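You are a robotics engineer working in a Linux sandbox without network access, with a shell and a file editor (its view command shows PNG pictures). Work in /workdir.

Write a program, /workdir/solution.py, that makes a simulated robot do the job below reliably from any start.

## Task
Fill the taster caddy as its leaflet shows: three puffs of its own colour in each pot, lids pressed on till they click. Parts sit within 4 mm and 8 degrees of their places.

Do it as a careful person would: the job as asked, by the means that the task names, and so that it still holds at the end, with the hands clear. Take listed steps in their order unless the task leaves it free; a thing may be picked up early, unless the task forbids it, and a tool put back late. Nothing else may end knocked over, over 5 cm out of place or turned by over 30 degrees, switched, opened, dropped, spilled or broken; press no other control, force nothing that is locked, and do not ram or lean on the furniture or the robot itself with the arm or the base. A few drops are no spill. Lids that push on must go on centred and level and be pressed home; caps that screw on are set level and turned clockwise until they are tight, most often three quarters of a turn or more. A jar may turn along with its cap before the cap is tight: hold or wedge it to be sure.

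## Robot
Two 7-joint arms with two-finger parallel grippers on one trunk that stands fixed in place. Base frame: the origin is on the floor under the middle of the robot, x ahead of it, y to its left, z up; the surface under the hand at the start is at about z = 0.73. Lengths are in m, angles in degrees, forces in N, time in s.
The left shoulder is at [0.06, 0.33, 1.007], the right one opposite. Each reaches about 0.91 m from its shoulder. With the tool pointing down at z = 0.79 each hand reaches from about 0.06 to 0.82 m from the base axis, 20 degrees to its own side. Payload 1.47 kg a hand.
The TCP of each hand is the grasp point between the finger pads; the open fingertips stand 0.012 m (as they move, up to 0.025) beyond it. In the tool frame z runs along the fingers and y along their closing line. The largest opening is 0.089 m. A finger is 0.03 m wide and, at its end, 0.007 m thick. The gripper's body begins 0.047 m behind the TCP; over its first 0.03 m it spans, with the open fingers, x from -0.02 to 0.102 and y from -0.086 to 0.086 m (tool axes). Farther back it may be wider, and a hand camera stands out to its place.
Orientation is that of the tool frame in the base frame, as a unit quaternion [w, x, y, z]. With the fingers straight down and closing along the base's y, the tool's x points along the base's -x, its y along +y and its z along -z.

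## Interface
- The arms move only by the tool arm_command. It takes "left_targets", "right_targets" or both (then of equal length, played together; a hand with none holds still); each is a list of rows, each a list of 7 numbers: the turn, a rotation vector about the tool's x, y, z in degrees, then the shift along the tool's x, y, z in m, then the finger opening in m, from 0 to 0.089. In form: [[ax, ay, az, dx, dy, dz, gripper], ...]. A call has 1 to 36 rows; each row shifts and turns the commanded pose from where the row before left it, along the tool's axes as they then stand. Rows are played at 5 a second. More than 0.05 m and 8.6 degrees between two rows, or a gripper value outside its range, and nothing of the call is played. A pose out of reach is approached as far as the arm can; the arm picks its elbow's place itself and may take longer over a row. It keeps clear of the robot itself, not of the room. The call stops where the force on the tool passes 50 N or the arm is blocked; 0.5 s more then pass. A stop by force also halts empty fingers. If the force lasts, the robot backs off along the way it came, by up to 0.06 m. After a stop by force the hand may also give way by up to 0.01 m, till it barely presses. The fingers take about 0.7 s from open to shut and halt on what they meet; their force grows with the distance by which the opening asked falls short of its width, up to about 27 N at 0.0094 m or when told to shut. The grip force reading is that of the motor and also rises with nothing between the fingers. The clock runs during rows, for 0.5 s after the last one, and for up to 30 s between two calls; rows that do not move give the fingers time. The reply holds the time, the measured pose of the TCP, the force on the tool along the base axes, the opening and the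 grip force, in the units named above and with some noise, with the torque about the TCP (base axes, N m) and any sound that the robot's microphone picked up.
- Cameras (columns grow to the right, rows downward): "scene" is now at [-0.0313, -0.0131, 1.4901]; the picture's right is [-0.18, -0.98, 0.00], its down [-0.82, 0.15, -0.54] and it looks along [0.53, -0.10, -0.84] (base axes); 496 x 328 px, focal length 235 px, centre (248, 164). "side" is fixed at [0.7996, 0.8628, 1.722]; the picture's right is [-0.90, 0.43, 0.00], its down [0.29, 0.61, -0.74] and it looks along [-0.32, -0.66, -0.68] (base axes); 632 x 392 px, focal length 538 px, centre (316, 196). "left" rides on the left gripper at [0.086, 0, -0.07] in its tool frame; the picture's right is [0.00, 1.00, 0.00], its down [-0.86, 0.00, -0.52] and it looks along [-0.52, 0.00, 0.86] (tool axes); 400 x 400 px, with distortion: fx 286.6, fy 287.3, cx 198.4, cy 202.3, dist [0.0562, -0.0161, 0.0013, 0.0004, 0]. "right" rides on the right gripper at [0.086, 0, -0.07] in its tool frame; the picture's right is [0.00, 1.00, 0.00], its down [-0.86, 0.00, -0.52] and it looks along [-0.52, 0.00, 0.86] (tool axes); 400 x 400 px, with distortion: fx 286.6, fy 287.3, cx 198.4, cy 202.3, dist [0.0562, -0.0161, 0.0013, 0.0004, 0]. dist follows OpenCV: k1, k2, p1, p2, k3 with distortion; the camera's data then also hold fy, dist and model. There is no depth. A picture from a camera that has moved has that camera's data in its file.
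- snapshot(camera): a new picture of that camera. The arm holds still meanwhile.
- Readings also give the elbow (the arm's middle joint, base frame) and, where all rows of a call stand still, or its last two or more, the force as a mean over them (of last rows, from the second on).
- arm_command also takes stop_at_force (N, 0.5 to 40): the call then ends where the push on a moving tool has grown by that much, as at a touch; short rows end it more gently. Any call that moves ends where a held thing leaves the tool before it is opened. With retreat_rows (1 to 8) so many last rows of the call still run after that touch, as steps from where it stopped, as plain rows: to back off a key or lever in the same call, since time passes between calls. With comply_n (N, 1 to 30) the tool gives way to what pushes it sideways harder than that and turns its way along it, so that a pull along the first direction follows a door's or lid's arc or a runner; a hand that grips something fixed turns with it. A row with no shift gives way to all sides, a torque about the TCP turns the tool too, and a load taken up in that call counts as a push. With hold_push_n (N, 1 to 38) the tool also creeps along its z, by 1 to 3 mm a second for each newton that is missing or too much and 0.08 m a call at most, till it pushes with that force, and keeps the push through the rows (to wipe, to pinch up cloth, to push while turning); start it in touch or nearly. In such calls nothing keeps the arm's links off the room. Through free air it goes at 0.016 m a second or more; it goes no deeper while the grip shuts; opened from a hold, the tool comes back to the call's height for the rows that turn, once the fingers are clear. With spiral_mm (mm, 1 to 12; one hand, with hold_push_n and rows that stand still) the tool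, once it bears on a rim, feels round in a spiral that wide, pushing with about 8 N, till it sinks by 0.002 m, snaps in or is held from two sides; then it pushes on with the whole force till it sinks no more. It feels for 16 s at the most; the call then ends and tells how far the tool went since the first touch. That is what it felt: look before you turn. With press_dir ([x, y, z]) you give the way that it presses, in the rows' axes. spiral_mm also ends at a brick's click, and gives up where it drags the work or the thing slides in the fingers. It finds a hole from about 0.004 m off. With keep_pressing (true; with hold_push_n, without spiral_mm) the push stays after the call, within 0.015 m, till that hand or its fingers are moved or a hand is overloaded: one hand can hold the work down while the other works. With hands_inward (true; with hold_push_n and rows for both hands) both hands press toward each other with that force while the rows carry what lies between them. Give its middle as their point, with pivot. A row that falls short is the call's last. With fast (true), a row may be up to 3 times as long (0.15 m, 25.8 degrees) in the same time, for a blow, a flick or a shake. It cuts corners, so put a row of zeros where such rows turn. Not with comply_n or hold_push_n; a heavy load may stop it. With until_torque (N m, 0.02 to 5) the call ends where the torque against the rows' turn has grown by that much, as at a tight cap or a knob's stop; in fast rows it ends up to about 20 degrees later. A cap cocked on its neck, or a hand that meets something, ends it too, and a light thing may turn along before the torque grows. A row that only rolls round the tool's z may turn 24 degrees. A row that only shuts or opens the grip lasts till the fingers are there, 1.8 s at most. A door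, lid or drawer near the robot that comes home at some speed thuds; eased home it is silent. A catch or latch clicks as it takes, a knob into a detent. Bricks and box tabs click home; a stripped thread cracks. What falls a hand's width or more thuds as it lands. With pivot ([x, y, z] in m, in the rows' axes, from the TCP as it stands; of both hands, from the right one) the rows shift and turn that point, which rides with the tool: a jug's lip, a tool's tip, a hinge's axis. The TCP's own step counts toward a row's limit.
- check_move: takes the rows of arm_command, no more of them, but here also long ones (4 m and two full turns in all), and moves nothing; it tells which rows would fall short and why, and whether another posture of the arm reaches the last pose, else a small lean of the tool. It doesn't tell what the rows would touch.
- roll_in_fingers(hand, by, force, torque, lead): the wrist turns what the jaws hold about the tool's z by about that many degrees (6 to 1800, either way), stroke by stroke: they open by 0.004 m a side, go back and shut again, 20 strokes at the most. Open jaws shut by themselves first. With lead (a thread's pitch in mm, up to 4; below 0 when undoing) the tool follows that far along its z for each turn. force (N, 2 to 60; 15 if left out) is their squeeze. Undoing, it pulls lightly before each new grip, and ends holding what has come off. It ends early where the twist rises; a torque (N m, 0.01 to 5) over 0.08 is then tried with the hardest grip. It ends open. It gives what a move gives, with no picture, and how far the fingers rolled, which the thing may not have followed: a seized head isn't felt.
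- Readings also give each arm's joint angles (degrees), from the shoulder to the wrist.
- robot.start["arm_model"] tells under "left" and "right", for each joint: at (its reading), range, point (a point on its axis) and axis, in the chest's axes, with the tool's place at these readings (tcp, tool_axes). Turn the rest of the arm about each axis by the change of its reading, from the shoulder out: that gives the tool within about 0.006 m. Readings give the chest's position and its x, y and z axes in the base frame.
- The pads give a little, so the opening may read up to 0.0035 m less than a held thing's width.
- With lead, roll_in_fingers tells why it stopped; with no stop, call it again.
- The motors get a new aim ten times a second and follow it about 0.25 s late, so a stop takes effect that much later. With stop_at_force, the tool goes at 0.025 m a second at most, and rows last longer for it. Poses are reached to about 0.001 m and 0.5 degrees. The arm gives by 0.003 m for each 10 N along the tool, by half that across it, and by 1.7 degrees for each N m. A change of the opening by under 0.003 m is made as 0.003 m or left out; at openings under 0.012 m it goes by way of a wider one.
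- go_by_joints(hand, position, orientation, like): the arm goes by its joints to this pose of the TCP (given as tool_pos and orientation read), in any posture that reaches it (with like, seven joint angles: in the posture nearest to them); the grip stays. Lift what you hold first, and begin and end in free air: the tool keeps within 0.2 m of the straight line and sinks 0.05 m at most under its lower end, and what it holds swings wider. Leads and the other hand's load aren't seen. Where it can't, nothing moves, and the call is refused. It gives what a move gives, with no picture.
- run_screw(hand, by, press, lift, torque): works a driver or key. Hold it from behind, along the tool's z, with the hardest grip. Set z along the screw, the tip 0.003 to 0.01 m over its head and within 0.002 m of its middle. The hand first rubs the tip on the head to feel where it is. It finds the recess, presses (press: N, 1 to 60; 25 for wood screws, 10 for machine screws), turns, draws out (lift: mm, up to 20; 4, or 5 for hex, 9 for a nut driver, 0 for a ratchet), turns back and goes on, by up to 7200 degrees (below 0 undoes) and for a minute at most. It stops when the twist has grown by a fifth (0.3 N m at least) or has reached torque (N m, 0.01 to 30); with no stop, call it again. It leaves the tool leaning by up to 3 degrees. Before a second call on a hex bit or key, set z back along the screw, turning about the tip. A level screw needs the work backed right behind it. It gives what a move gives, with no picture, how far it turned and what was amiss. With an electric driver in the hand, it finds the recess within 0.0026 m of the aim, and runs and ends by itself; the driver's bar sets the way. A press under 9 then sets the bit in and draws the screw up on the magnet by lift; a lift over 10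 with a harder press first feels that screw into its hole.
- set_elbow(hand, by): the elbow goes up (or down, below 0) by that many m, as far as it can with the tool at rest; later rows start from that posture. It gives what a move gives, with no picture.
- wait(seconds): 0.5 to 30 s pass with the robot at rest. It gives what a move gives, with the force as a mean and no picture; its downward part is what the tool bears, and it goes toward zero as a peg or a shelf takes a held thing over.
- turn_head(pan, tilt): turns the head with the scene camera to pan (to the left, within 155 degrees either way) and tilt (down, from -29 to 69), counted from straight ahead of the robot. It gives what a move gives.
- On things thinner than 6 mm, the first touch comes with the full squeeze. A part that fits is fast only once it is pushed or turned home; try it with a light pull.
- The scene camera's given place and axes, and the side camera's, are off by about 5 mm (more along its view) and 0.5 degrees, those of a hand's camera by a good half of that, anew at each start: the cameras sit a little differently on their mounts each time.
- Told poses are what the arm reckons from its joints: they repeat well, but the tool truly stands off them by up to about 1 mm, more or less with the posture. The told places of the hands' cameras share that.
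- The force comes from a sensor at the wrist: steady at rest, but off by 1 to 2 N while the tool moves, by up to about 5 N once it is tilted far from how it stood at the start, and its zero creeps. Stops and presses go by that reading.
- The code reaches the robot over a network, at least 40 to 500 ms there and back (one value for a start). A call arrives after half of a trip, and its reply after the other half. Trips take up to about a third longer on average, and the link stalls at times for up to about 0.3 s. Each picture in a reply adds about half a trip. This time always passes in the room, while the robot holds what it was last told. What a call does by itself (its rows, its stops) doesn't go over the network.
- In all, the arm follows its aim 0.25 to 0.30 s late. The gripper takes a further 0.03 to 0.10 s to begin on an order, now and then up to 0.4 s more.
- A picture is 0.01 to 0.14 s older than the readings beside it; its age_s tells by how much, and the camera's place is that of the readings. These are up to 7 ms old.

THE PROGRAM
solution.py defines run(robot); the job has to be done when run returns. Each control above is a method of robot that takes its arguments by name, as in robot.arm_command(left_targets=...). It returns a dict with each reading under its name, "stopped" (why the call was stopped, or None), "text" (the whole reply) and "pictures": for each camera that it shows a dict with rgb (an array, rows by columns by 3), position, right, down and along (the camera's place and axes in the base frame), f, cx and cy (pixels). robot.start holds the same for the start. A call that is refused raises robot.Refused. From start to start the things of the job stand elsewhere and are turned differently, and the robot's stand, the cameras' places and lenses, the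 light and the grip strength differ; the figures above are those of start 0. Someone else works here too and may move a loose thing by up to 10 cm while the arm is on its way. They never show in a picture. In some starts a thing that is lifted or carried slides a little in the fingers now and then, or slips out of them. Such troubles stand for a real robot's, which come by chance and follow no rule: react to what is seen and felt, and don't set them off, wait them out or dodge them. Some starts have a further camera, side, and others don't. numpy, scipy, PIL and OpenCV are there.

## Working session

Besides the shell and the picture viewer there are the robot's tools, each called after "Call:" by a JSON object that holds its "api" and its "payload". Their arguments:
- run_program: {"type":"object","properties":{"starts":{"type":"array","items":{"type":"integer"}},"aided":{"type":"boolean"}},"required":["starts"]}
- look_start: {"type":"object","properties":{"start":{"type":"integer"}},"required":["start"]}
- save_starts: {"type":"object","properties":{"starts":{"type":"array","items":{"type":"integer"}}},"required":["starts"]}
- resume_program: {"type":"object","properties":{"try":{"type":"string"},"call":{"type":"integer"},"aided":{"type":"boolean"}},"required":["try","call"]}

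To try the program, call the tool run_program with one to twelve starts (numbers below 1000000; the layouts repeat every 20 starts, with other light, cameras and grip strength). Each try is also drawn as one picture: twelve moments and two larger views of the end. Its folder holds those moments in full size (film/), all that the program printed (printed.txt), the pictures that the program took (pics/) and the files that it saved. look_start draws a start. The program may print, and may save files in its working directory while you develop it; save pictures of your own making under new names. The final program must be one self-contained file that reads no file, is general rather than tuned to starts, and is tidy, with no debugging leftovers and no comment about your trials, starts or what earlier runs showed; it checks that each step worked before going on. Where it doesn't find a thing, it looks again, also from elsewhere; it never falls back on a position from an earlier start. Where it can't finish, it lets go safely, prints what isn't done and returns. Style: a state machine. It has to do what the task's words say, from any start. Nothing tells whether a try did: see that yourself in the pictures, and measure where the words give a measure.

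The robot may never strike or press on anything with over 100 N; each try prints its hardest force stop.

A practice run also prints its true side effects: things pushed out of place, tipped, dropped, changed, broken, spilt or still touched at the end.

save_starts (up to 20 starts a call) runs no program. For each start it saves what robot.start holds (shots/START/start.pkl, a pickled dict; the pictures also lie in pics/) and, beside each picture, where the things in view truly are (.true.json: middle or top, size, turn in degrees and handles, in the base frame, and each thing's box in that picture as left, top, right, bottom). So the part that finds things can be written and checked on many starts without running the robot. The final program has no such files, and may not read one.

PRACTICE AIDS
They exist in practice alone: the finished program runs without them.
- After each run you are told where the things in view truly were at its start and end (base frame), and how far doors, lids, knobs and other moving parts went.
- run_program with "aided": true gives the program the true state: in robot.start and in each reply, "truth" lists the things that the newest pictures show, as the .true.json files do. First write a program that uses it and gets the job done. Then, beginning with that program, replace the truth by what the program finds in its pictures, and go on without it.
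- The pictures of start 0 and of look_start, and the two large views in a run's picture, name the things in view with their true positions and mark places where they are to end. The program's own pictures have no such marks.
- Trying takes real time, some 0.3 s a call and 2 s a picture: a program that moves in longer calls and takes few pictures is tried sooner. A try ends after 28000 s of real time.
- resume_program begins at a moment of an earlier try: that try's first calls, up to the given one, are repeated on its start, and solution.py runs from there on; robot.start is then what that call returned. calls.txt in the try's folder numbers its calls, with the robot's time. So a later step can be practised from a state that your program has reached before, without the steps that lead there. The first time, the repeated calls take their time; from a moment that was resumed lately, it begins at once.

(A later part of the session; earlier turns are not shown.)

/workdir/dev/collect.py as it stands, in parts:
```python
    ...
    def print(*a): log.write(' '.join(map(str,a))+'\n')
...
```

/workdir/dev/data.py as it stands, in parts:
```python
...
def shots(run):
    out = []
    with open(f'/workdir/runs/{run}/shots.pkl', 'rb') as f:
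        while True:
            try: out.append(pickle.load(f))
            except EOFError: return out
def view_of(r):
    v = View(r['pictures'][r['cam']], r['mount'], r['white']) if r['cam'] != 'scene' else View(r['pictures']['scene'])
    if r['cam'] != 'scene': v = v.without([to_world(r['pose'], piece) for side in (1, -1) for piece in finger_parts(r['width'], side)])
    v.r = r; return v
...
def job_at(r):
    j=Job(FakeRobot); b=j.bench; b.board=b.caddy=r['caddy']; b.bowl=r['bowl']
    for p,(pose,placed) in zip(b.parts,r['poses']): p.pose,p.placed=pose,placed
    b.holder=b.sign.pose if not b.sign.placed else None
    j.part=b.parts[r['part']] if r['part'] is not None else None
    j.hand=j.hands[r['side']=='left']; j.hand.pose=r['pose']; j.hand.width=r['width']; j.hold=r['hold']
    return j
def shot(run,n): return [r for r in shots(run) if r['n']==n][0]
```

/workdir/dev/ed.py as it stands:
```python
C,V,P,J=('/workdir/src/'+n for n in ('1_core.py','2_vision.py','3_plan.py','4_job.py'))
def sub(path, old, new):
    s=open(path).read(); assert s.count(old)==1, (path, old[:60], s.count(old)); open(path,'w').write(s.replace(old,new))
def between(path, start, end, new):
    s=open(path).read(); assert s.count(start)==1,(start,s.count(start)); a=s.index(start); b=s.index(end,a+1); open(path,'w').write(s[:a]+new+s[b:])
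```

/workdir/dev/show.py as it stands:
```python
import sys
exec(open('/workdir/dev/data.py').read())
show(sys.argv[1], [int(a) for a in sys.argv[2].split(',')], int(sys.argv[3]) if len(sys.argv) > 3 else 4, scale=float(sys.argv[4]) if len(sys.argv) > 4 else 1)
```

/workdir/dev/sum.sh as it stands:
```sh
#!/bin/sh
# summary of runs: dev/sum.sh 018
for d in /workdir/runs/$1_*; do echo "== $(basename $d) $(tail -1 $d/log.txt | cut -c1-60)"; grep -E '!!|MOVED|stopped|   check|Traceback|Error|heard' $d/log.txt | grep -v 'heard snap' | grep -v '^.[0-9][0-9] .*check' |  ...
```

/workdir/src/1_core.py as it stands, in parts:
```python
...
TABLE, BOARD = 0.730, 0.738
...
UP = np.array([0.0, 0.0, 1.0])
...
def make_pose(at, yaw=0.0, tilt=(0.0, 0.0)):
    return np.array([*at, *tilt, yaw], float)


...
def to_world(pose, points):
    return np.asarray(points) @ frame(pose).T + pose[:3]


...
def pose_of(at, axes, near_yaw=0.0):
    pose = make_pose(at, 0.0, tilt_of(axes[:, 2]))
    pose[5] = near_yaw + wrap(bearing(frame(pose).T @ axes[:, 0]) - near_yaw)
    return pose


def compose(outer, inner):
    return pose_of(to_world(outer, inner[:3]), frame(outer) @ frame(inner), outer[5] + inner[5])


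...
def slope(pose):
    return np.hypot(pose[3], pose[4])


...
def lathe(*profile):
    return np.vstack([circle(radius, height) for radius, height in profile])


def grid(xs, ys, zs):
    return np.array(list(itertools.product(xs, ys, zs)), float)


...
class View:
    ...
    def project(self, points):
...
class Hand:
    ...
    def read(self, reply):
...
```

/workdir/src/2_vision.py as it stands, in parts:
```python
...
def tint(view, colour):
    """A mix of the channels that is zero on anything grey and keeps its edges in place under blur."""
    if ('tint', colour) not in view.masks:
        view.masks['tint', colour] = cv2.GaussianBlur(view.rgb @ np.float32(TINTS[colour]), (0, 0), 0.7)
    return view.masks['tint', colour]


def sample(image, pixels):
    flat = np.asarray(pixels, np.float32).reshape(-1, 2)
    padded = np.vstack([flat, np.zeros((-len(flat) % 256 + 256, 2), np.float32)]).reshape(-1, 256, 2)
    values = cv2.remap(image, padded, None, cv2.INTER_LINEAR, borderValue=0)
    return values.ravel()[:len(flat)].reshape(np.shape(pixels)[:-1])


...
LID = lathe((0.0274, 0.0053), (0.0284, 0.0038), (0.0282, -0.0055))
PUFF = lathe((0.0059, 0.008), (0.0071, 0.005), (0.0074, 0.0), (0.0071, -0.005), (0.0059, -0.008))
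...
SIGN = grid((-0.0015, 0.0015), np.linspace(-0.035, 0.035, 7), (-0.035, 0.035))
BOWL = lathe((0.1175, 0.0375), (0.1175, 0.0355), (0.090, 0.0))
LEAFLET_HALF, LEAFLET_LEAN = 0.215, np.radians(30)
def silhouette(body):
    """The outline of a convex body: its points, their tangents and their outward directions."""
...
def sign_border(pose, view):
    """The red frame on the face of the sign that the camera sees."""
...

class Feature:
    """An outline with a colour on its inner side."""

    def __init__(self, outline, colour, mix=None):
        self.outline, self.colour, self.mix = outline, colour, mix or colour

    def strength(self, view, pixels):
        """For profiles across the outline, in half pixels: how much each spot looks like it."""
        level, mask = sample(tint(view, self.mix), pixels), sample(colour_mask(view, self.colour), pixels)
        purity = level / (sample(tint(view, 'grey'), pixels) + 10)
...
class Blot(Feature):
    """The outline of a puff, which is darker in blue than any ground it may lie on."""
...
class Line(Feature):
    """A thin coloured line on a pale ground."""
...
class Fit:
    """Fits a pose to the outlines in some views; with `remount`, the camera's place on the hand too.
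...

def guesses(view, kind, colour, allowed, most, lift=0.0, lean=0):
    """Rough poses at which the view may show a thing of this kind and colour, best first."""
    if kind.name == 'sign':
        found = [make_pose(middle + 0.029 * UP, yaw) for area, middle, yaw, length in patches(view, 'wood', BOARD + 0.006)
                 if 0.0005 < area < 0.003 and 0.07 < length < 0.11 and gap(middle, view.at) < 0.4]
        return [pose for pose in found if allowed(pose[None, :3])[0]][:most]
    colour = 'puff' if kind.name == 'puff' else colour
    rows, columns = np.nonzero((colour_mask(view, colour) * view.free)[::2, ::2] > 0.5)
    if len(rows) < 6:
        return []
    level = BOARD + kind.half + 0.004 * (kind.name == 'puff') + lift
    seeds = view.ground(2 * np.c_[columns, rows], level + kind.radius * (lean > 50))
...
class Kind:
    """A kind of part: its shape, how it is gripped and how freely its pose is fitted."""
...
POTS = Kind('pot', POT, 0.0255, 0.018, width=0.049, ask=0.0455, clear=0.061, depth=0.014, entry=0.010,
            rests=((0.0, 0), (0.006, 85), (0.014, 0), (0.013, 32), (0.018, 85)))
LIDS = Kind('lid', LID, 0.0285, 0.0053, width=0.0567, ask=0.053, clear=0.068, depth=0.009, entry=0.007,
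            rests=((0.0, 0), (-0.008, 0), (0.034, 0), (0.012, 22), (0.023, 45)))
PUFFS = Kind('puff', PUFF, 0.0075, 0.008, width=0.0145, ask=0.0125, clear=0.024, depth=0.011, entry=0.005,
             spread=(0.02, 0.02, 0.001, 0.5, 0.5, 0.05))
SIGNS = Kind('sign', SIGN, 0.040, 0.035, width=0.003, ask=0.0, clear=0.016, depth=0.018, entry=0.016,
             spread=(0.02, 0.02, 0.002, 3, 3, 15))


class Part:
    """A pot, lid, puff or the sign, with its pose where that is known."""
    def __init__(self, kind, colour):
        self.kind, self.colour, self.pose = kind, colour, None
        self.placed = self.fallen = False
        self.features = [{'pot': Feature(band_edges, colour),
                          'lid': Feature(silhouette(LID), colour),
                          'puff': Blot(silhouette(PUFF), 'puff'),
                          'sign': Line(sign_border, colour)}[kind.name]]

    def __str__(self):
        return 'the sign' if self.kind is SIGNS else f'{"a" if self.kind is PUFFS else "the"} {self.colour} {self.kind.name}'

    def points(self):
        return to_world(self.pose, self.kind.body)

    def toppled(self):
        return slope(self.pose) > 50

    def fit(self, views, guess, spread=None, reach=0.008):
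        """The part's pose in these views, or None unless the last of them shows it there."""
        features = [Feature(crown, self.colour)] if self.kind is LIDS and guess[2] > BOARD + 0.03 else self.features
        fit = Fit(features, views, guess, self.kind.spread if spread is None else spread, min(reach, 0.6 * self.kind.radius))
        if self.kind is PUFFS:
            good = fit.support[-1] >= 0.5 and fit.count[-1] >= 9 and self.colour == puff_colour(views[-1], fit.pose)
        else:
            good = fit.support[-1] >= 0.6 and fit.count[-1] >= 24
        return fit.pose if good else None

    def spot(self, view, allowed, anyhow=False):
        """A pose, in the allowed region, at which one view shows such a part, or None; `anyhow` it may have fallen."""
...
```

Call:
{"api": "run_program", "payload": {"starts": [28,40,41,42,43,44,45,46,47,49,50,51], "aided": true}}

```text
start 28: the program ran to its end; ended at 821 s after 702 calls; force stops 0; side effects: none; picture: runs/026_start28/film.png
truly, at the start (base frame, m): cheese pot middle [0.32, 0.093, 0.756], turned -2.0 degrees; cheese puff middle [0.44, 0.357, 0.75], turned 48.0 degrees; cheese puff middle [0.399, 0.305, 0.75], turned -173.0 degrees; cheese puff middle [0.467, 0.319, 0.75], turned 59.0 degrees; chilli pot middle [0.636, -0.292, 0.753], turned 165.0 degrees; chilli puff middle [0.431, 0.292, 0.75], turned 155.0 degrees; chilli puff middle [0.414, 0.247, 0.75], turned 119.0 degrees; chilli puff middle [0.472, 0.275, 0.75], turned -62.0 degrees; seaweed pot middle [0.349, -0.369, 0.756], turned -145.0 degrees; seaweed puff middle [0.501, 0.344, 0.75], turned 173.0 degrees; seaweed puff middle [0.521, 0.285, 0.75], turned 153.0 degrees; seaweed puff middle [0.48, 0.233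, 0.75], turned -161.0 degrees; taster sign middle [0.574, -0.23, 0.773], turned -90.0 degrees; yellow pot lid middle [0.313, 0.002, 0.743], turned 59.0 degrees; red pot lid middle [0.47, -0.221, 0.743], turned 165.0 degrees; green pot lid middle [0.483, -0.345, 0.743], turned -90.0 degrees
truly, at the end (base frame, m): cheese pot middle [0.476, 0.095, 0.76], turned 7.0 degrees; cheese puff middle [0.478, 0.085, 0.754], turned -37.0 degrees; cheese puff middle [0.483, 0.102, 0.753], turned 76.0 degrees; cheese puff middle [0.467, 0.097, 0.754], turned 38.0 degrees; chilli pot middle [0.476, 0.019, 0.76], turned -164.0 degrees; chilli puff middle [0.484, 0.012, 0.753], turned -119.0 degrees; chilli puff middle [0.479, 0.029, 0.753], turned 80.0 degrees; chilli puff middle [0.467, 0.013, 0.754], turned -117.0 degrees; seaweed pot middle [0.475, -0.056, 0.76], turned -104.0 degrees; seaweed puff middle [0.481, -0.063, 0.753], turned -173.0 degrees; seaweed puff middle [0.477, -0.046, 0.754], turned -5.0 degrees; seaweed puff middle [0.464, -0.056, 0.754], turned 117.0 degrees; taster sign middle [0.533, 0.02, 0.777], turned -90.0 degrees; yellow pot lid middle [0.476, 0.095, 0.775], turned 79.0 degrees; red pot lid middle [0.476, 0.019, 0.775], turned 178.0 degrees; green pot lid middle [0.475, -0.056, 0.775], turned -60.0 degrees
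16 of 16

start 40: the program ran to its end; ended at 865 s after 679 calls; force stops 0; side effects: none; picture: runs/026_start40/film.png
truly, at the start (base frame, m): cheese pot middle [0.376, -0.424, 0.753], turned 148.0 degrees; cheese puff middle [0.44, 0.357, 0.75], turned 48.0 degrees; cheese puff middle [0.399, 0.305, 0.75], turned -173.0 degrees; cheese puff middle [0.467, 0.319, 0.75], turned 59.0 degrees; chilli pot middle [0.591, -0.352, 0.756], turned 142.0 degrees; chilli puff middle [0.431, 0.292, 0.75], turned 155.0 degrees; chilli puff middle [0.414, 0.247, 0.75], turned 119.0 degrees; chilli puff middle [0.472, 0.275, 0.75], turned -62.0 degrees; seaweed pot middle [0.383, -0.345, 0.756], turned -90.0 degrees; seaweed puff middle [0.501, 0.344, 0.75], turned 173.0 degrees; seaweed puff middle [0.521, 0.285, 0.75], turned 153.0 degrees; seaweed puff middle [0.48, 0.233, 0.75], turned -161.0 degrees; taster sign middle [0.574, -0.23, 0.773], turned -90.0 degrees; yellow pot lid middle [0.31, -0.02, 0.743], turned -166.0 degrees; red pot lid middle [0.473, -0.192, 0.743], turned 165.0 degrees; green pot lid middle [0.466, -0.354, 0.743], turned -45.0 degrees
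truly, at the end (base frame, m): cheese pot middle [0.476, 0.097, 0.76], turned -143.0 degrees; cheese puff middle [0.485, 0.092, 0.753], turned -3.0 degrees; cheese puff middle [0.465, 0.09, 0.754], turned 39.0 degrees; cheese puff middle [0.469, 0.106, 0.753], turned 104.0 degrees; chilli pot middle [0.475, 0.02, 0.76], turned -180.0 degrees; chilli puff middle [0.48, 0.028, 0.754], turned 40.0 degrees; chilli puff middle [0.465, 0.021, 0.754], turned 63.0 degrees; chilli puff middle [0.481, 0.01, 0.754], turned -118.0 degrees; seaweed pot middle [0.476, -0.055, 0.76], turned -59.0 degrees; seaweed puff middle [0.481, -0.045, 0.754], turned 141.0 degrees; seaweed puff middle [0.481, -0.067, 0.754], turned -1.0 degrees; seaweed puff middle [0.465, -0.056, 0.754], turned 112.0 degrees; taster sign middle [0.532, 0.021, 0.777], turned -90.0 degrees; yellow pot lid middle [0.476, 0.097, 0.775], turned -145.0 degrees; red pot lid middle [0.475, 0.02, 0.775], turned 176.0 degrees; green pot lid middle [0.476, -0.055, 0.775], turned -15.0 degrees
16 of 16

start 41: the program ran to its end; ended at 1066 s after 673 calls; force stops 0; side effects: none; picture: runs/026_start41/film.png
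truly, at the start (base frame, m): cheese pot middle [0.451, -0.245, 0.756], turned -147.0 degrees; cheese puff middle [0.59, 0.257, 0.75], turned 48.0 degrees; cheese puff middle [0.549, 0.205, 0.75], turned -173.0 degrees; cheese puff middle [0.617, 0.219, 0.75], turned 59.0 degrees; chilli pot middle [0.454, -0.445, 0.756], turned -28.0 degrees; chilli puff middle [0.581, 0.192, 0.75], turned 155.0 degrees; chilli puff middle [0.564, 0.147, 0.75], turned 119.0 degrees; chilli puff middle [0.622, 0.175, 0.75], turned -62.0 degrees; seaweed pot middle [0.553, -0.465, 0.756], turned 142.0 degrees; seaweed puff middle [0.651, 0.244, 0.75], turned 173.0 degrees; seaweed puff middle [0.671, 0.184, 0.75], turned 153.0 degrees; seaweed puff middle [0.63, 0.133, 0.75], turned -161.0 degrees; taster sign middle [0.724, -0.33, 0.773], turned -90.0 degrees; yellow pot lid middle [0.66, -0.291, 0.743], turned 50.0 degrees; red pot lid middle [0.781, -0.418, 0.742], turned -7.0 degrees; green pot lid middle [0.633, -0.445, 0.743], turned -90.0 degrees
truly, at the end (base frame, m): cheese pot middle [0.626, -0.004, 0.76], turned -126.0 degrees; cheese puff middle [0.619, 0.003, 0.753], turned 5.0 degrees; cheese puff middle [0.637, -0.002, 0.753], turned -169.0 degrees; cheese puff middle [0.622, -0.015, 0.753], turned 78.0 degrees; chilli pot middle [0.626, -0.081, 0.76], turned 12.0 degrees; chilli puff middle [0.628, -0.088, 0.754], turned 127.0 degrees; chilli puff middle [0.614, -0.078, 0.754], turned 88.0 degrees; chilli puff middle [0.631, -0.072, 0.754], turned -50.0 degrees; seaweed pot middle [0.625, -0.156, 0.76], turned -178.0 degrees; seaweed puff middle [0.63, -0.144, 0.754], turned 4.0 degrees; seaweed puff middle [0.615, -0.154, 0.754], turned -96.0 degrees; seaweed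 puff middle [0.637, -0.159, 0.754], turned 25.0 degrees; taster sign middle [0.684, -0.079, 0.777], turned -90.0 degrees; yellow pot lid middle [0.626, -0.004, 0.775], turned 51.0 degrees; red pot lid middle [0.626, -0.081, 0.775], turned 143.0 degrees; green pot lid middle [0.625, -0.156, 0.775], turned -60.0 degrees
16 of 16

start 42: the program ran to its end; ended at 1026 s after 682 calls; force stops 0; side effects: none; picture: runs/026_start42/film.png
truly, at the start (base frame, m): cheese pot middle [0.667, -0.4, 0.756], turned 133.0 degrees; cheese puff middle [0.54, 0.357, 0.75], turned 48.0 degrees; cheese puff middle [0.499, 0.305, 0.75], turned -173.0 degrees; cheese puff middle [0.567, 0.319, 0.75], turned 59.0 degrees; chilli pot middle [0.42, 0.014, 0.756], turned 56.0 degrees; chilli puff middle [0.531, 0.292, 0.75], turned 155.0 degrees; chilli puff middle [0.514, 0.247, 0.75], turned 119.0 degrees; chilli puff middle [0.572, 0.275, 0.75], turned -62.0 degrees; seaweed pot middle [0.475, -0.27, 0.756], turned 60.0 degrees; seaweed puff middle [0.601, 0.344, 0.75], turned 173.0 degrees; seaweed puff middle [0.621, 0.285, 0.75], turned 153.0 degrees; seaweed puff middle [0.58, 0.233, 0.75], turned -161.0 degrees; taster sign middle [0.674, -0.23, 0.773], turned -90.0 degrees; yellow pot lid middle [0.651, -0.147, 0.743], turned -1.0 degrees; red pot lid middle [0.399, -0.092, 0.743], turned -115.0 degrees; green pot lid middle [0.53, -0.367, 0.743], turned 132.0 degrees
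truly, at the end (base frame, m): cheese pot middle [0.575, 0.096, 0.76], turned -178.0 degrees; cheese puff middle [0.581, 0.087, 0.753], turned 149.0 degrees; cheese puff middle [0.569, 0.096, 0.754], turned 156.0 degrees; cheese puff middle [0.583, 0.105, 0.754], turned 42.0 degrees; chilli pot middle [0.575, 0.02, 0.76], turned 47.0 degrees; chilli puff middle [0.566, 0.02, 0.754], turned 67.0 degrees; chilli puff middle [0.58, 0.011, 0.754], turned 95.0 degrees; chilli puff middle [0.579, 0.029, 0.754], turned -141.0 degrees; seaweed pot middle [0.576, -0.056, 0.76], turned 81.0 degrees; seaweed puff middle [0.579, -0.045, 0.754], turned 144.0 degrees; seaweed puff middle [0.587, -0.06, 0.753], turned 153.0 degrees; seaweed puff middle [0.566, -0.059, 0.754], turned 112.0 degrees; taster sign middle [0.635, 0.02, 0.777], turned -90.0 degrees; yellow pot lid middle [0.575, 0.096, 0.775], turned 20.0 degrees; red pot lid middle [0.575, 0.02, 0.775], turned -124.0 degrees; green pot lid middle [0.576, -0.056, 0.775], turned 163.0 degrees
16 of 16

start 43: the program ran to its end; ended at 994 s after 677 calls; force stops 0; side effects: none; picture: runs/026_start43/film.png
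truly, at the start (base frame, m): cheese pot middle [0.303, -0.138, 0.756], turned 70.0 degrees; cheese puff middle [0.44, 0.457, 0.75], turned 48.0 degrees; cheese puff middle [0.399, 0.405, 0.75], turned -173.0 degrees; cheese puff middle [0.467, 0.419, 0.75], turned 59.0 degrees; chilli pot middle [0.596, -0.208, 0.756], turned 99.0 degrees; chilli puff middle [0.431, 0.392, 0.75], turned 155.0 degrees; chilli puff middle [0.414, 0.347, 0.75], turned 119.0 degrees; chilli puff middle [0.472, 0.375, 0.75], turned -62.0 degrees; seaweed pot middle [0.401, -0.195, 0.756], turned 93.0 degrees; seaweed puff middle [0.501, 0.444, 0.75], turned 173.0 degrees; seaweed puff middle [0.522, 0.385, 0.75], turned 153.0 degrees; seaweed puff middle [0.48, 0.333, 0.75], turned -161.0 degrees; taster sign middle [0.574, -0.13, 0.773], turned -90.0 degrees; yellow pot lid middle [0.424, -0.083, 0.743], turned -11.0 degrees; red pot lid middle [0.52, -0.145, 0.743], turned -174.0 degrees; green pot lid middle [0.483, -0.245, 0.743], turned -90.0 degrees
truly, at the end (base frame, m): cheese pot middle [0.476, 0.196, 0.76], turned 80.0 degrees; cheese puff middle [0.48, 0.187, 0.753], turned 1.0 degrees; cheese puff middle [0.481, 0.206, 0.754], turned 87.0 degrees; cheese puff middle [0.464, 0.196, 0.754], turned 44.0 degrees; chilli pot middle [0.476, 0.119, 0.76], turned 118.0 degrees; chilli puff middle [0.466, 0.119, 0.753], turned -167.0 degrees; chilli puff middle [0.485, 0.113, 0.753], turned 64.0 degrees; chilli puff middle [0.479, 0.129, 0.753], turned -57.0 degrees; seaweed pot middle [0.475, 0.044, 0.76], turned 105.0 degrees; seaweed puff middle [0.473, 0.054, 0.753], turned -125.0 degrees; seaweed puff middle [0.483, 0.035, 0.754], turned -6.0 degrees; seaweed puff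 middle [0.463, 0.043, 0.754], turned 123.0 degrees; taster sign middle [0.533, 0.121, 0.777], turned -90.0 degrees; yellow pot lid middle [0.476, 0.196, 0.775], turned 19.0 degrees; red pot lid middle [0.476, 0.119, 0.775], turned 157.0 degrees; green pot lid middle [0.475, 0.044, 0.775], turned -70.0 degrees
16 of 16

start 44: the program ran to its end; ended at 866 s after 675 calls; force stops 0; side effects: none; picture: runs/026_start44/film.png
truly, at the start (base frame, m): cheese pot middle [0.392, -0.036, 0.756], turned 36.0 degrees; cheese puff middle [0.49, 0.407, 0.75], turned 48.0 degrees; cheese puff middle [0.449, 0.355, 0.75], turned -173.0 degrees; cheese puff middle [0.517, 0.369, 0.75], turned 59.0 degrees; chilli pot middle [0.403, -0.129, 0.756], turned -60.0 degrees; chilli puff middle [0.481, 0.342, 0.75], turned 155.0 degrees; chilli puff middle [0.464, 0.297, 0.75], turned 119.0 degrees; chilli puff middle [0.522, 0.325, 0.75], turned -62.0 degrees; seaweed pot middle [0.444, -0.31, 0.756], turned -73.0 degrees; seaweed puff middle [0.551, 0.394, 0.75], turned 173.0 degrees; seaweed puff middle [0.572, 0.335, 0.75], turned 153.0 degrees; seaweed puff middle [0.53, 0.283, 0.75], turned -161.0 degrees; taster sign middle [0.624, -0.18, 0.773], turned -90.0 degrees; yellow pot lid middle [0.649, -0.303, 0.743], turned 146.0 degrees; red pot lid middle [0.533, -0.205, 0.743], turned -90.0 degrees; green pot lid middle [0.533, -0.295, 0.743], turned -90.0 degrees
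truly, at the end (base frame, m): cheese pot middle [0.526, 0.146, 0.76], turned 59.0 degrees; cheese puff middle [0.516, 0.143, 0.754], turned -28.0 degrees; cheese puff middle [0.533, 0.14, 0.754], turned 83.0 degrees; cheese puff middle [0.524, 0.156, 0.753], turned 56.0 degrees; chilli pot middle [0.526, 0.069, 0.76], turned -60.0 degrees; chilli puff middle [0.531, 0.078, 0.754], turned 121.0 degrees; chilli puff middle [0.529, 0.06, 0.754], turned -40.0 degrees; chilli puff middle [0.515, 0.069, 0.754], turned -13.0 degrees; seaweed pot middle [0.527, -0.006, 0.76], turned -45.0 degrees; seaweed puff middle [0.529, 0.005, 0.753], turned -127.0 degrees; seaweed puff middle [0.516, -0.012, 0.754], turned -55.0 degrees; seaweed puff middle [0.533, -0.014, 0.754], turned 57.0 degrees; taster sign middle [0.582, 0.071, 0.777], turned -90.0 degrees; yellow pot lid middle [0.526, 0.146, 0.775], turned 167.0 degrees; red pot lid middle [0.526, 0.069, 0.775], turned -70.0 degrees; green pot lid middle [0.527, -0.006, 0.775], turned -60.0 degrees
16 of 16

start 45: the program ran to its end; ended at 913 s after 662 calls; force stops 0; side effects: none; picture: runs/026_start45/film.png
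truly, at the start (base frame, m): cheese pot middle [0.311, -0.159, 0.756], turned 158.0 degrees; cheese puff middle [0.44, 0.457, 0.75], turned 48.0 degrees; cheese puff middle [0.399, 0.405, 0.75], turned -173.0 degrees; cheese puff middle [0.467, 0.419, 0.75], turned 59.0 degrees; chilli pot middle [0.402, -0.146, 0.756], turned -112.0 degrees; chilli puff middle [0.431, 0.392, 0.75], turned 155.0 degrees; chilli puff middle [0.414, 0.347, 0.75], turned 119.0 degrees; chilli puff middle [0.472, 0.375, 0.75], turned -62.0 degrees; seaweed pot middle [0.377, -0.266, 0.756], turned -109.0 degrees; seaweed puff middle [0.501, 0.444, 0.75], turned 173.0 degrees; seaweed puff middle [0.522, 0.385, 0.75], turned 153.0 degrees; seaweed puff middle [0.48, 0.333, 0.75], turned -161.0 degrees; taster sign middle [0.574, -0.13, 0.773], turned -90.0 degrees; yellow pot lid middle [0.632, -0.157, 0.741], turned -77.0 degrees; red pot lid middle [0.506, -0.162, 0.743], turned 111.0 degrees; green pot lid middle [0.483, -0.245, 0.743], turned -90.0 degrees
truly, at the end (base frame, m): cheese pot middle [0.475, 0.197, 0.76], turned 179.0 degrees; cheese puff middle [0.486, 0.195, 0.753], turned 174.0 degrees; cheese puff middle [0.471, 0.191, 0.754], turned 33.0 degrees; cheese puff middle [0.474, 0.207, 0.754], turned 46.0 degrees; chilli pot middle [0.476, 0.119, 0.76], turned -113.0 degrees; chilli puff middle [0.475, 0.107, 0.756], turned -67.0 degrees; chilli puff middle [0.481, 0.128, 0.754], turned 101.0 degrees; chilli puff middle [0.464, 0.119, 0.754], turned 162.0 degrees; seaweed pot middle [0.476, 0.045, 0.76], turned -89.0 degrees; seaweed puff middle [0.481, 0.036, 0.754], turned 155.0 degrees; seaweed puff middle [0.482, 0.053, 0.754], turned 9.0 degrees; seaweed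 puff middle [0.465, 0.045, 0.754], turned 118.0 degrees; taster sign middle [0.535, 0.12, 0.777], turned -90.0 degrees; yellow pot lid middle [0.475, 0.197, 0.775], turned -66.0 degrees; red pot lid middle [0.476, 0.119, 0.775], turned 91.0 degrees; green pot lid middle [0.476, 0.045, 0.775], turned -70.0 degrees
16 of 16

start 46: the program ran to its end; ended at 1446 s after 954 calls; force stops 0; side effects: none; picture: runs/026_start46/film.png
truly, at the start (base frame, m): cheese pot middle [0.296, -0.063, 0.756], turned 46.0 degrees; cheese puff middle [0.39, 0.457, 0.75], turned 48.0 degrees; cheese puff middle [0.349, 0.405, 0.75], turned -173.0 degrees; cheese puff middle [0.417, 0.419, 0.75], turned 59.0 degrees; chilli pot middle [0.549, -0.028, 0.756], turned 142.0 degrees; chilli puff middle [0.381, 0.392, 0.75], turned 155.0 degrees; chilli puff middle [0.364, 0.347, 0.75], turned 119.0 degrees; chilli puff middle [0.422, 0.375, 0.75], turned -62.0 degrees; seaweed pot middle [0.303, -0.162, 0.756], turned 14.0 degrees; seaweed puff middle [0.451, 0.444, 0.75], turned 173.0 degrees; seaweed puff middle [0.472, 0.385, 0.75], turned 153.0 degrees; seaweed puff middle [0.43, 0.333, 0.75], turned -161.0 degrees; taster sign middle [0.524, -0.13, 0.773], turned -90.0 degrees; yellow pot lid middle [0.241, -0.248, 0.743], turned 54.0 degrees; red pot lid middle [0.421, -0.054, 0.743], turned -179.0 degrees; green pot lid middle [0.433, -0.245, 0.743], turned -90.0 degrees
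truly, at the end (base frame, m): cheese pot middle [0.428, 0.195, 0.76], turned 86.0 degrees; cheese puff middle [0.433, 0.203, 0.753], turned 11.0 degrees; cheese puff middle [0.429, 0.186, 0.754], turned 120.0 degrees; cheese puff middle [0.416, 0.197, 0.754], turned 48.0 degrees; chilli pot middle [0.426, 0.119, 0.76], turned 152.0 degrees; chilli puff middle [0.432, 0.128, 0.754], turned 96.0 degrees; chilli puff middle [0.415, 0.122, 0.754], turned 108.0 degrees; chilli puff middle [0.426, 0.109, 0.753], turned -67.0 degrees; seaweed pot middle [0.426, 0.044, 0.76], turned 15.0 degrees; seaweed puff middle [0.415, 0.048, 0.754], turned -163.0 degrees; seaweed puff middle [0.439, 0.045, 0.754], turned 70.0 degrees; seaweed puff middle [0.429, 0.033, 0.754], turned 143.0 degrees; taster sign middle [0.472, -0.054, 0.739], turned -90.0 degrees; yellow pot lid middle [0.428, 0.195, 0.775], turned 103.0 degrees; red pot lid middle [0.426, 0.119, 0.775], turned 162.0 degrees; green pot lid middle [0.426, 0.044, 0.775], turned -70.0 degrees
15 of 16

start 47: the program ran to its end; ended at 1079 s after 691 calls; force stops 0; side effects: none; picture: runs/026_start47/film.png
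truly, at the start (base frame, m): cheese pot middle [0.23, 0.096, 0.753], turned 84.0 degrees; cheese puff middle [0.39, 0.407, 0.75], turned 49.0 degrees; cheese puff middle [0.349, 0.355, 0.75], turned -173.0 degrees; cheese puff middle [0.417, 0.369, 0.75], turned 59.0 degrees; chilli pot middle [0.279, -0.132, 0.756], turned 39.0 degrees; chilli puff middle [0.381, 0.342, 0.75], turned 155.0 degrees; chilli puff middle [0.364, 0.297, 0.75], turned 119.0 degrees; chilli puff middle [0.422, 0.325, 0.75], turned -62.0 degrees; seaweed pot middle [0.362, -0.283, 0.756], turned 178.0 degrees; seaweed puff middle [0.451, 0.394, 0.75], turned 173.0 degrees; seaweed puff middle [0.471, 0.335, 0.75], turned 153.0 degrees; seaweed puff middle [0.43, 0.283, 0.75], turned -161.0 degrees; taster sign middle [0.524, -0.18, 0.773], turned -90.0 degrees; yellow pot lid middle [0.256, -0.014, 0.743], turned -62.0 degrees; red pot lid middle [0.433, -0.205, 0.743], turned -90.0 degrees; green pot lid middle [0.433, -0.295, 0.743], turned -90.0 degrees
truly, at the end (base frame, m): cheese pot middle [0.425, 0.146, 0.76], turned 113.0 degrees; cheese puff middle [0.414, 0.149, 0.754], turned -46.0 degrees; cheese puff middle [0.43, 0.157, 0.754], turned 78.0 degrees; cheese puff middle [0.422, 0.134, 0.753], turned 82.0 degrees; chilli pot middle [0.426, 0.069, 0.76], turned 29.0 degrees; chilli puff middle [0.436, 0.073, 0.753], turned -129.0 degrees; chilli puff middle [0.419, 0.079, 0.754], turned 140.0 degrees; chilli puff middle [0.42, 0.059, 0.754], turned -146.0 degrees; seaweed pot middle [0.426, -0.006, 0.76], turned -162.0 degrees; seaweed puff middle [0.428, -0.017, 0.753], turned 52.0 degrees; seaweed puff middle [0.435, -0.001, 0.753], turned 17.0 degrees; seaweed puff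 middle [0.418, -0.001, 0.754], turned 118.0 degrees; taster sign middle [0.483, 0.071, 0.777], turned -91.0 degrees; yellow pot lid middle [0.425, 0.146, 0.775], turned -31.0 degrees; red pot lid middle [0.426, 0.069, 0.775], turned -80.0 degrees; green pot lid middle [0.426, -0.006, 0.775], turned -68.0 degrees
16 of 16

start 49: the program ran to its end; ended at 945 s after 684 calls; force stops 0; side effects: none; picture: runs/026_start49/film.png
truly, at the start (base frame, m): cheese pot middle [0.324, -0.472, 0.753], turned -108.0 degrees; cheese puff middle [0.44, 0.307, 0.75], turned 48.0 degrees; cheese puff middle [0.399, 0.255, 0.75], turned -173.0 degrees; cheese puff middle [0.467, 0.269, 0.75], turned 59.0 degrees; chilli pot middle [0.554, -0.366, 0.756], turned 2.0 degrees; chilli puff middle [0.431, 0.242, 0.75], turned 155.0 degrees; chilli puff middle [0.414, 0.197, 0.75], turned 119.0 degrees; chilli puff middle [0.472, 0.225, 0.75], turned -62.0 degrees; seaweed pot middle [0.364, -0.386, 0.756], turned -142.0 degrees; seaweed puff middle [0.501, 0.294, 0.75], turned 173.0 degrees; seaweed puff middle [0.521, 0.235, 0.75], turned 153.0 degrees; seaweed puff middle [0.48, 0.183, 0.75], turned -161.0 degrees; taster sign middle [0.574, -0.28, 0.773], turned -90.0 degrees; yellow pot lid middle [0.334, -0.021, 0.743], turned 176.0 degrees; red pot lid middle [0.32, -0.301, 0.743], turned 93.0 degrees; green pot lid middle [0.483, -0.395, 0.743], turned -90.0 degrees
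truly, at the end (base frame, m): cheese pot middle [0.476, 0.047, 0.76], turned -39.0 degrees; cheese puff middle [0.465, 0.046, 0.754], turned -55.0 degrees; cheese puff middle [0.48, 0.036, 0.754], turned 76.0 degrees; cheese puff middle [0.48, 0.057, 0.754], turned 37.0 degrees; chilli pot middle [0.475, -0.03, 0.76], turned 44.0 degrees; chilli puff middle [0.466, -0.03, 0.754], turned -155.0 degrees; chilli puff middle [0.479, -0.02, 0.754], turned 86.0 degrees; chilli puff middle [0.48, -0.039, 0.754], turned -116.0 degrees; seaweed pot middle [0.476, -0.107, 0.76], turned -102.0 degrees; seaweed puff middle [0.48, -0.096, 0.754], turned 130.0 degrees; seaweed puff middle [0.48, -0.117, 0.754], turned -58.0 degrees; seaweed puff middle [0.464, -0.105, 0.754], turned 107.0 degrees; taster sign middle [0.53, -0.03, 0.777], turned -90.0 degrees; yellow pot lid middle [0.476, 0.047, 0.775], turned -164.0 degrees; red pot lid middle [0.475, -0.03, 0.775], turned 114.0 degrees; green pot lid middle [0.476, -0.107, 0.775], turned -50.0 degrees
16 of 16

start 50: the program ran to its end; ended at 1010 s after 679 calls; force stops 0; side effects: none; picture: runs/026_start50/film.png
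truly, at the start (base frame, m): cheese pot middle [0.402, -0.065, 0.756], turned -56.0 degrees; cheese puff middle [0.49, 0.407, 0.75], turned 48.0 degrees; cheese puff middle [0.449, 0.355, 0.75], turned -173.0 degrees; cheese puff middle [0.517, 0.369, 0.75], turned 59.0 degrees; chilli pot middle [0.44, -0.172, 0.756], turned 143.0 degrees; chilli puff middle [0.481, 0.342, 0.75], turned 155.0 degrees; chilli puff middle [0.464, 0.297, 0.75], turned 119.0 degrees; chilli puff middle [0.522, 0.325, 0.75], turned -62.0 degrees; seaweed pot middle [0.433, -0.295, 0.756], turned -90.0 degrees; seaweed puff middle [0.551, 0.394, 0.75], turned 173.0 degrees; seaweed puff middle [0.572, 0.335, 0.75], turned 153.0 degrees; seaweed puff middle [0.53, 0.283, 0.75], turned -161.0 degrees; taster sign middle [0.624, -0.18, 0.773], turned -90.0 degrees; yellow pot lid middle [0.622, -0.269, 0.743], turned -85.0 degrees; red pot lid middle [0.354, -0.332, 0.743], turned 86.0 degrees; green pot lid middle [0.524, -0.288, 0.743], turned -36.0 degrees
truly, at the end (base frame, m): cheese pot middle [0.529, 0.149, 0.76], turned -27.0 degrees; cheese puff middle [0.519, 0.15, 0.754], turned -29.0 degrees; cheese puff middle [0.536, 0.139, 0.754], turned 87.0 degrees; cheese puff middle [0.534, 0.158, 0.754], turned 29.0 degrees; chilli pot middle [0.527, 0.073, 0.76], turned 162.0 degrees; chilli puff middle [0.521, 0.083, 0.754], turned 7.0 degrees; chilli puff middle [0.516, 0.067, 0.754], turned 81.0 degrees; chilli puff middle [0.531, 0.064, 0.753], turned 155.0 degrees; seaweed pot middle [0.527, -0.003, 0.76], turned -70.0 degrees; seaweed puff middle [0.518, 0.001, 0.753], turned 67.0 degrees; seaweed puff middle [0.528, -0.013, 0.753], turned -136.0 degrees; seaweed puff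 middle [0.535, 0.001, 0.754], turned 119.0 degrees; taster sign middle [0.587, 0.073, 0.777], turned -90.0 degrees; yellow pot lid middle [0.529, 0.149, 0.775], turned 125.0 degrees; red pot lid middle [0.527, 0.073, 0.775], turned 116.0 degrees; green pot lid middle [0.527, -0.003, 0.775], turned -16.0 degrees
16 of 16

start 51: the program ran to its end; ended at 812 s after 670 calls; force stops 0; side effects: none; picture: runs/026_start51/film.png
truly, at the start (base frame, m): cheese pot middle [0.426, -0.152, 0.756], turned 7.0 degrees; cheese puff middle [0.54, 0.357, 0.75], turned 49.0 degrees; cheese puff middle [0.499, 0.305, 0.75], turned -173.0 degrees; cheese puff middle [0.567, 0.319, 0.75], turned 59.0 degrees; chilli pot middle [0.419, -0.06, 0.756], turned -38.0 degrees; chilli puff middle [0.531, 0.292, 0.75], turned 155.0 degrees; chilli puff middle [0.514, 0.247, 0.75], turned 119.0 degrees; chilli puff middle [0.572, 0.275, 0.75], turned -62.0 degrees; seaweed pot middle [0.495, -0.366, 0.756], turned 61.0 degrees; seaweed puff middle [0.601, 0.344, 0.75], turned 173.0 degrees; seaweed puff middle [0.621, 0.285, 0.75], turned 153.0 degrees; seaweed puff middle [0.58, 0.233, 0.75], turned -161.0 degrees; taster sign middle [0.674, -0.23, 0.773], turned -90.0 degrees; yellow pot lid middle [0.663, -0.324, 0.743], turned 21.0 degrees; red pot lid middle [0.615, -0.16, 0.743], turned -125.0 degrees; green pot lid middle [0.524, -0.27, 0.743], turned 84.0 degrees
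truly, at the end (base frame, m): cheese pot middle [0.576, 0.096, 0.76], turned 17.0 degrees; cheese puff middle [0.577, 0.084, 0.753], turned 80.0 degrees; cheese puff middle [0.567, 0.104, 0.754], turned 85.0 degrees; cheese puff middle [0.585, 0.098, 0.753], turned 77.0 degrees; chilli pot middle [0.575, 0.02, 0.76], turned -46.0 degrees; chilli puff middle [0.566, 0.013, 0.754], turned 105.0 degrees; chilli puff middle [0.576, 0.03, 0.754], turned -36.0 degrees; chilli puff middle [0.585, 0.018, 0.753], turned -141.0 degrees; seaweed pot middle [0.575, -0.055, 0.76], turned 90.0 degrees; seaweed puff middle [0.565, -0.054, 0.754], turned 140.0 degrees; seaweed puff middle [0.58, -0.045, 0.754], turned 10.0 degrees; seaweed puff middle [0.58, -0.063, 0.754], turned 127.0 degrees; taster sign middle [0.634, 0.02, 0.777], turned -90.0 degrees; yellow pot lid middle [0.576, 0.096, 0.775], turned 51.0 degrees; red pot lid middle [0.575, 0.02, 0.775], turned -115.0 degrees; green pot lid middle [0.575, -0.055, 0.775], turned 141.0 degrees
16 of 16
```

```bash
cd /workdir; dev/sum.sh 026 150 6; sed -n '/locate the sign/,$p' runs/026_start46/log.txt | cut -c1-210 | head -16; grep -h -E 'the sign' runs/026_start50/log.txt | cut -c1-190; grep -h feel runs/026_start50/log.txt | tail -3
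```

```text
== 026_start28 [702 821s] end 116 pictures
[556 649s] !! GRASP, the red lid: it is not between the fingers
[561 654s]    MOVED red pot lid [0.47, -0.221, 0.743] -> [0.503, -0.154, 0.743] tilt 0
== 026_start40 [679 864s] end 106 pictures
[642 805s]    stopped stopped in row 4 (right hand): the held thing left the tool; the comma w 0.0027
[642 805s] !! GRASP, the sign: it slipped out of the fingers
== 026_start41 [673 1066s] end 103 pictures
== 026_start42 [682 1025s] end 111 pictures
[501 754s] !! GRASP, the yellow lid: it is no longer there
== 026_start43 [677 994s] end 110 pictures
== 026_start44 [675 866s] end 109 pictures
[79 110s] !! GRASP, the yellow pot: it is not between the fingers
[84 115s]    MOVED cheese pot [0.392, -0.036, 0.756] -> [0.416, 0.054, 0.756] tilt 0
== 026_start45 [662 913s] end 104 pictures
== 026_start46 [954 1446s] end 196 pictures
[484 726s] !! GRASP, the yellow lid: the fingers met something
[659 995s]    stopped stopped in row 7 (right hand): the held thing left the tool; the comma w 0.0028
[659 995s] !! CARRY, the sign: it slipped out of the fingers
[664 1002s]    MOVED taster sign [0.524, -0.13, 0.773] -> [0.472, -0.054, 0.739] tilt 90
[839 1268s]    check left hand would fall short: row 2, 3 (row 2: the arm would meet the robot's body; short by 0.028 m and 8.0 degrees; no clear post
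[840 1268s]    check left hand would fall short: row 3, 4 (row 3: the arm would meet the robot's body; short by 0.051 m and 17.0 degrees; no clear pos
== 026_start47 [691 1079s] end 112 pictures
== 026_start49 [684 944s] end 105 pictures
== 026_start50 [679 1010s] end 105 pictures
[110 180s]    stopped stopped in row 10 (right hand): the held thing left the tool; the comm w 0.0484
[110 180s] !! CARRY, the red pot: it slipped out of the fingers
[115 186s]    MOVED chilli pot [0.44, -0.172, 0.756] -> [0.503, 0.031, 0.767] tilt 21
== 026_start51 [670 812s] end 104 pictures
[586 707s]    stopped stopped in row 10 (right hand): the held thing left the tool; the comm w 0.0568
[586 707s] !! CARRY, the green lid: it slipped out of the fingers
[591 712s]    MOVED green pot lid [0.524, -0.27, 0.743] -> [0.587, -0.137, 0.743] tilt 0
[643 971s] locate the sign -> GRASP #103 at [ 0.5246 -0.1298  0.774 ] err [0.6 0.2 1. ] tilt 3/2
[651 984s]    feel [-0.5 -0.2  0.6] f [ 0.  -0.4  0.1]
[657 992s] grasp the sign -> CARRY #103  right hand [  0.   3. -90.] w 0.0028 hold [ -0.2   0.  -41.7] [ 0.3 -0.1 90. ]
[659 995s]    stopped stopped in row 7 (right hand): the held thing left the tool; the comma w 0.0028
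[659 995s] !! CARRY, the sign: it slipped out of the fingers
[661 998s] recover the sign -> LOCATE #103 
[664 1002s]    MOVED taster sign [0.524, -0.13, 0.773] -> [0.472, -0.054, 0.739] tilt 90
[670 1013s] locate the sign -> SEARCH #106 at [ 0.5219 -0.1355  0.773 ] err [ 49.9 -81.5  34. ] tilt 0/90
[673 1017s] search the sign -> LOCATE #107 at [ 0.5221 -0.1278  0.773 ] err [ 50.1 -73.8  34. ] tilt 0/90
[682 1031s] locate the sign -> SEARCH #110 at [ 0.5262 -0.1339  0.773 ] err [ 54.2 -79.9  34. ] tilt 0/90
[685 1034s] search the sign -> LOCATE #111 at [ 0.5255 -0.1337  0.773 ] err [ 53.5 -79.7  34. ] tilt 0/90
[694 1049s] locate the sign -> SEARCH #114 at [ 0.522  -0.1273  0.773 ] err [ 50.  -73.3  34. ] tilt 0/90
[703 1060s] search the sign -> LOCATE #117 at [0.4072 0.2139 0.773 ] err [-64.8 267.9  34. ] tilt 0/90
[710 1078s] locate the sign -> SEARCH #119 at [0.4072 0.2139 0.773 ] err [-64.8 267.9  34. ] tilt 0/90
[776 1176s] search the sign -> LOCATE #140 at [0.4494 0.2105 0.773 ] err [-22.6 264.5  34. ] tilt 0/90
[782 1187s] locate the sign -> SEARCH #142 at [0.4494 0.2105 0.773 ] err [-22.6 264.5  34. ] tilt 0/90
[653 963s] locate the sign -> GRASP #103 at [ 0.6228 -0.1796  0.7734] err [-1.2  0.4  0.4] tilt 1/2
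[668 987s] grasp the sign -> CARRY #103  right hand [ -0.   2. -90.] w 0.0028 hold [  0.5   0.  -41.3] [ 0.4 -0.  90.1]
[671 991s] carry the sign -> INSERT #104 at [0.5822 0.073  0.806 ] err [-0.8  1.  -0. ] tilt 0/0 right hand [  0.   0. -90.] w 0.0028 hold [  0.5   0.  -41.3] [ 0.4 -0.  90.1]
[675 1001s] insert the sign -> CHECK #104 
[675 1001s] check the sign -> LOCATE #104 at [0.5825 0.0729 0.7768] err [ -0.5   0.9 -29.2] tilt 0/0
[678 1005s] locate the sign -> CHOOSE #105 at [0.5853 0.0727 0.7771] err [-1.7 -0.3  0.1] tilt 4/6
[642 947s]    feel [0.8 0.4 2.4] f [0.1 0.3 1.1]
[661 978s]    feel [ 0.2 -0.6 -0.8] f [0.  0.1 0. ]
[673 998s]    feel [0.2 0.1 2.6] f [0.4 0.  0.7]
```

```bash
cd /workdir; python3 dev/show.py 026_start46 103,104,105,107,108,111,112,115 4 0.9; python3 - <<'E'
exec(open('dev/data.py').read())
r=shot('026_start46',105); print([a for a in r['truth'] if 'sign' in a['name']])
r=shot('026_start46',103); print([a for a in r['truth'] if 'sign' in a['name']])
E
```

```text
[{'name': 'taster sign', 'centre': [0.472, -0.054, 0.739], 'size': [0.07, 0.003, 0.07], 'yaw': -90.0, 'tilt': 90, 'foot_top_z': [0.738, 0.741]}]
[{'name': 'taster sign', 'centre': [0.524, -0.13, 0.773], 'size': [0.07, 0.003, 0.07], 'yaw': -90.0, 'tilt': 2, 'foot_top_z': [0.738, 0.808]}]
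```

View /tmp/v/m.png

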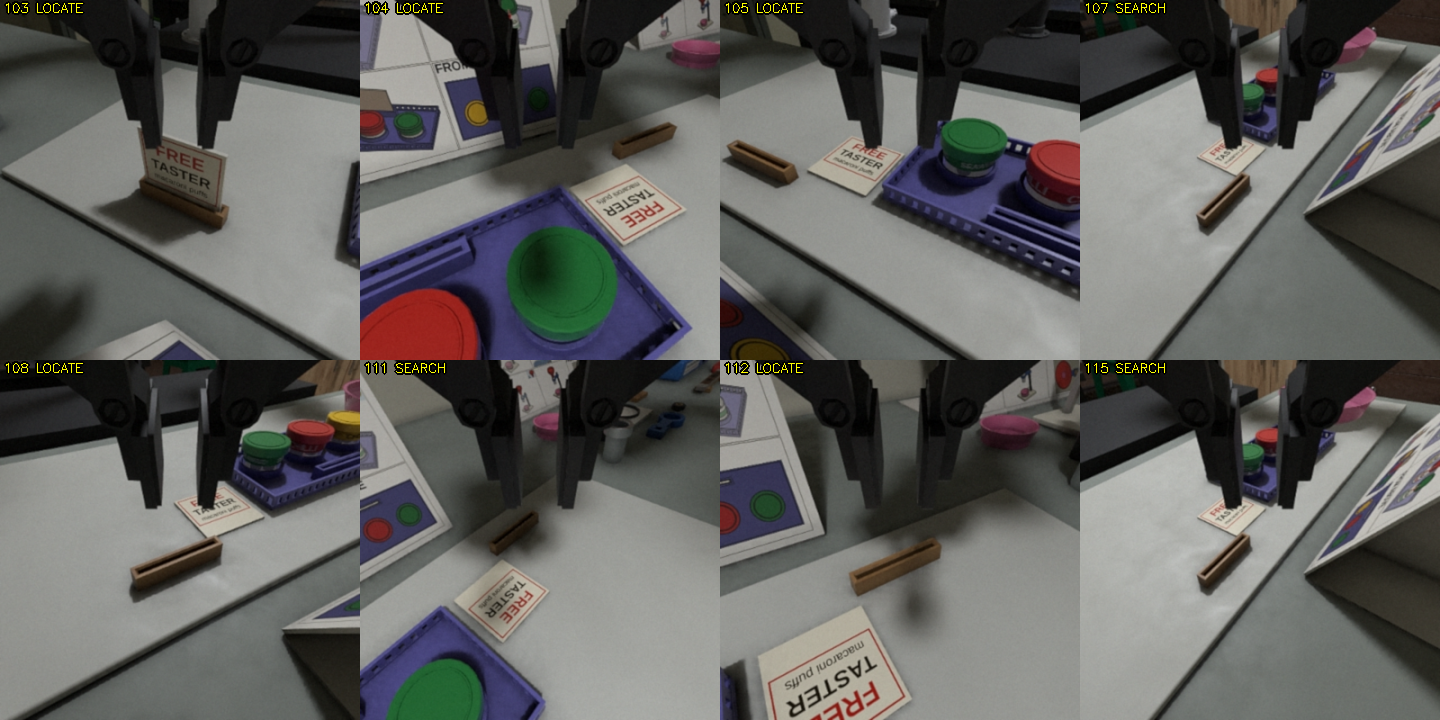

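```bash
cd /workdir; cp -r src dev/src_before_card; python3 - <<'E'
exec(open('dev/ed.py').read())
# ---- vision
sub(V,'''BOWL = lathe(''','''STANDING = make_pose(np.zeros(3), 0, (0, 90))  # from a sign that lies flat, its top toward x, to the same sign as it stands
BOWL = lathe(''')
sub(V,'''class Feature:
''','''def flat_border(pose, view):
    """The same frame, on a sign that lies flat."""
    return tuple(to_world(STANDING, vectors) for vectors in sign_border(compose(pose, STANDING), view))


class Feature:
''')
sub(V,'''def guesses(view, kind,''','''def frames(view):
    """Rough poses of a sign that has fallen, from four-cornered red lines; the red word tells where its top is."""
    ridge = cv2.morphologyEx(tint(view, 'red'), cv2.MORPH_TOPHAT, np.ones((7, 7))) / (tint(view, 'grey') + 10)
    corners = grid((0.0318, -0.0155), (-0.0318, 0.0318), [0.0015])[[0, 2, 3, 1]]
    word = grid(np.linspace(0.015, 0.025, 6), np.linspace(-0.018, 0.018, 19), [0.0015])
    lens = np.r_[np.c_[np.diag(view.focal), view.centre], [UP]]
    for least in (0.03, 0.06):
        for contour in cv2.findContours(np.uint8(ridge * view.free > least), cv2.RETR_LIST, cv2.CHAIN_APPROX_SIMPLE)[0]:
            hull = cv2.convexHull(contour)
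            found = cv2.approxPolyDP(hull, 0.035 * cv2.arcLength(hull, True), True).astype(float)
            if len(found) == 4 and cv2.contourArea(hull) > 600:
                poses = []
                for first in range(4):
                    _, spin, at = cv2.solvePnP(corners, np.roll(found, first, 0), lens, view.dist, flags=cv2.SOLVEPNP_SQPNP)
                    poses.append(pose_of(view.at + view.axes @ at.ravel(), view.axes @ cv2.Rodrigues(spin)[0]))
                yield max(poses, key=lambda pose: sample(ridge, view.project(to_world(pose, word))).mean())


def guesses(view, kind,''')
sub(V,'''    if kind.name == 'sign':
        found = [make_pose(middle''','''    if kind.name == 'flat sign':
        return [pose for pose in frames(view) if abs(pose[2] - BOARD - 0.02) < 0.05 and allowed(pose[None, :3])[0]]
    if kind.name == 'sign':
        found = [make_pose(middle''')
sub(V,'''             spread=(0.02, 0.02, 0.002, 3, 3, 15))
''','''             spread=(0.02, 0.02, 0.002, 3, 3, 15))
FLATS = Kind('flat sign', to_world(STANDING, SIGN), 0.050, 0.0015, width=0.070, ask=0.067, clear=0.082, depth=0.008,
             entry=0.005, spread=(0.02, 0.02, 0.01, 10, 10, 15))
''')
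between(V,"        self.features = [{'pot'","    def points(self)",'''
    def __str__(self):
        return f'{"a" if self.kind is PUFFS else "the"} {self.colour} {self.kind.name}' if self.is_round() else 'the sign'

    def is_round(self):
        return self.kind not in (SIGNS, FLATS)

    def feature(self, pose):
        """The outline by which the part is known at this pose."""
        if self.kind is PUFFS:
            return Blot(silhouette(PUFF), 'puff')
        if self.kind is LIDS:
            return Feature(crown if pose[2] > BOARD + 0.03 else silhouette(LID), self.colour)
        if self.kind is POTS:
            return Feature(band_edges, self.colour)
        return Line(sign_border if self.kind is SIGNS else flat_border, self.colour)

''')
sub(V,"        return slope(self.pose) > 50\n","        return self.kind is POTS and slope(self.pose) > 50\n")
between(V,"        features = [Feature(crown, self.colour)]","        if self.kind is PUFFS:\n            good",'''        spread = self.kind.spread if spread is None else spread
        fit = Fit([self.feature(guess)], views, guess, spread, min(reach, 0.6 * self.kind.radius))
''')
E
cat > /tmp/t3.py <<'E'
exec(open('/workdir/dev/data.py').read())
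print(cv2.__version__)
for r in shots('026_start46'):
    if r['n']>=102 and r['n']<150:
        j=job_at(r); p=j.bench.sign; p.kind=FLATS; p.pose=None; v=view_of(r)
        g=list(frames(v)); pose=p.spot(v,j.bench.within,True)
        if g or r['n']<116: print(r['n'],len(g),[a.round(3) for a in g[:1]], None if pose is None else pose.round(4))
E
python3 /tmp/t3.py
```

```text
4.12.0Traceback (most recent call last):
  File "/tmp/t3.py", line 6, in <module>
    g=list(frames(v)); pose=p.spot(v,j.bench.within,True)
                            ~~~~~~^^^^^^^^^^^^^^^^^^^^^^^
  File "src", line 785, in spot
  File "src", line 624, in guesses
UnboundLocalError: cannot access local variable 'frames' where it is not associated with a value
```

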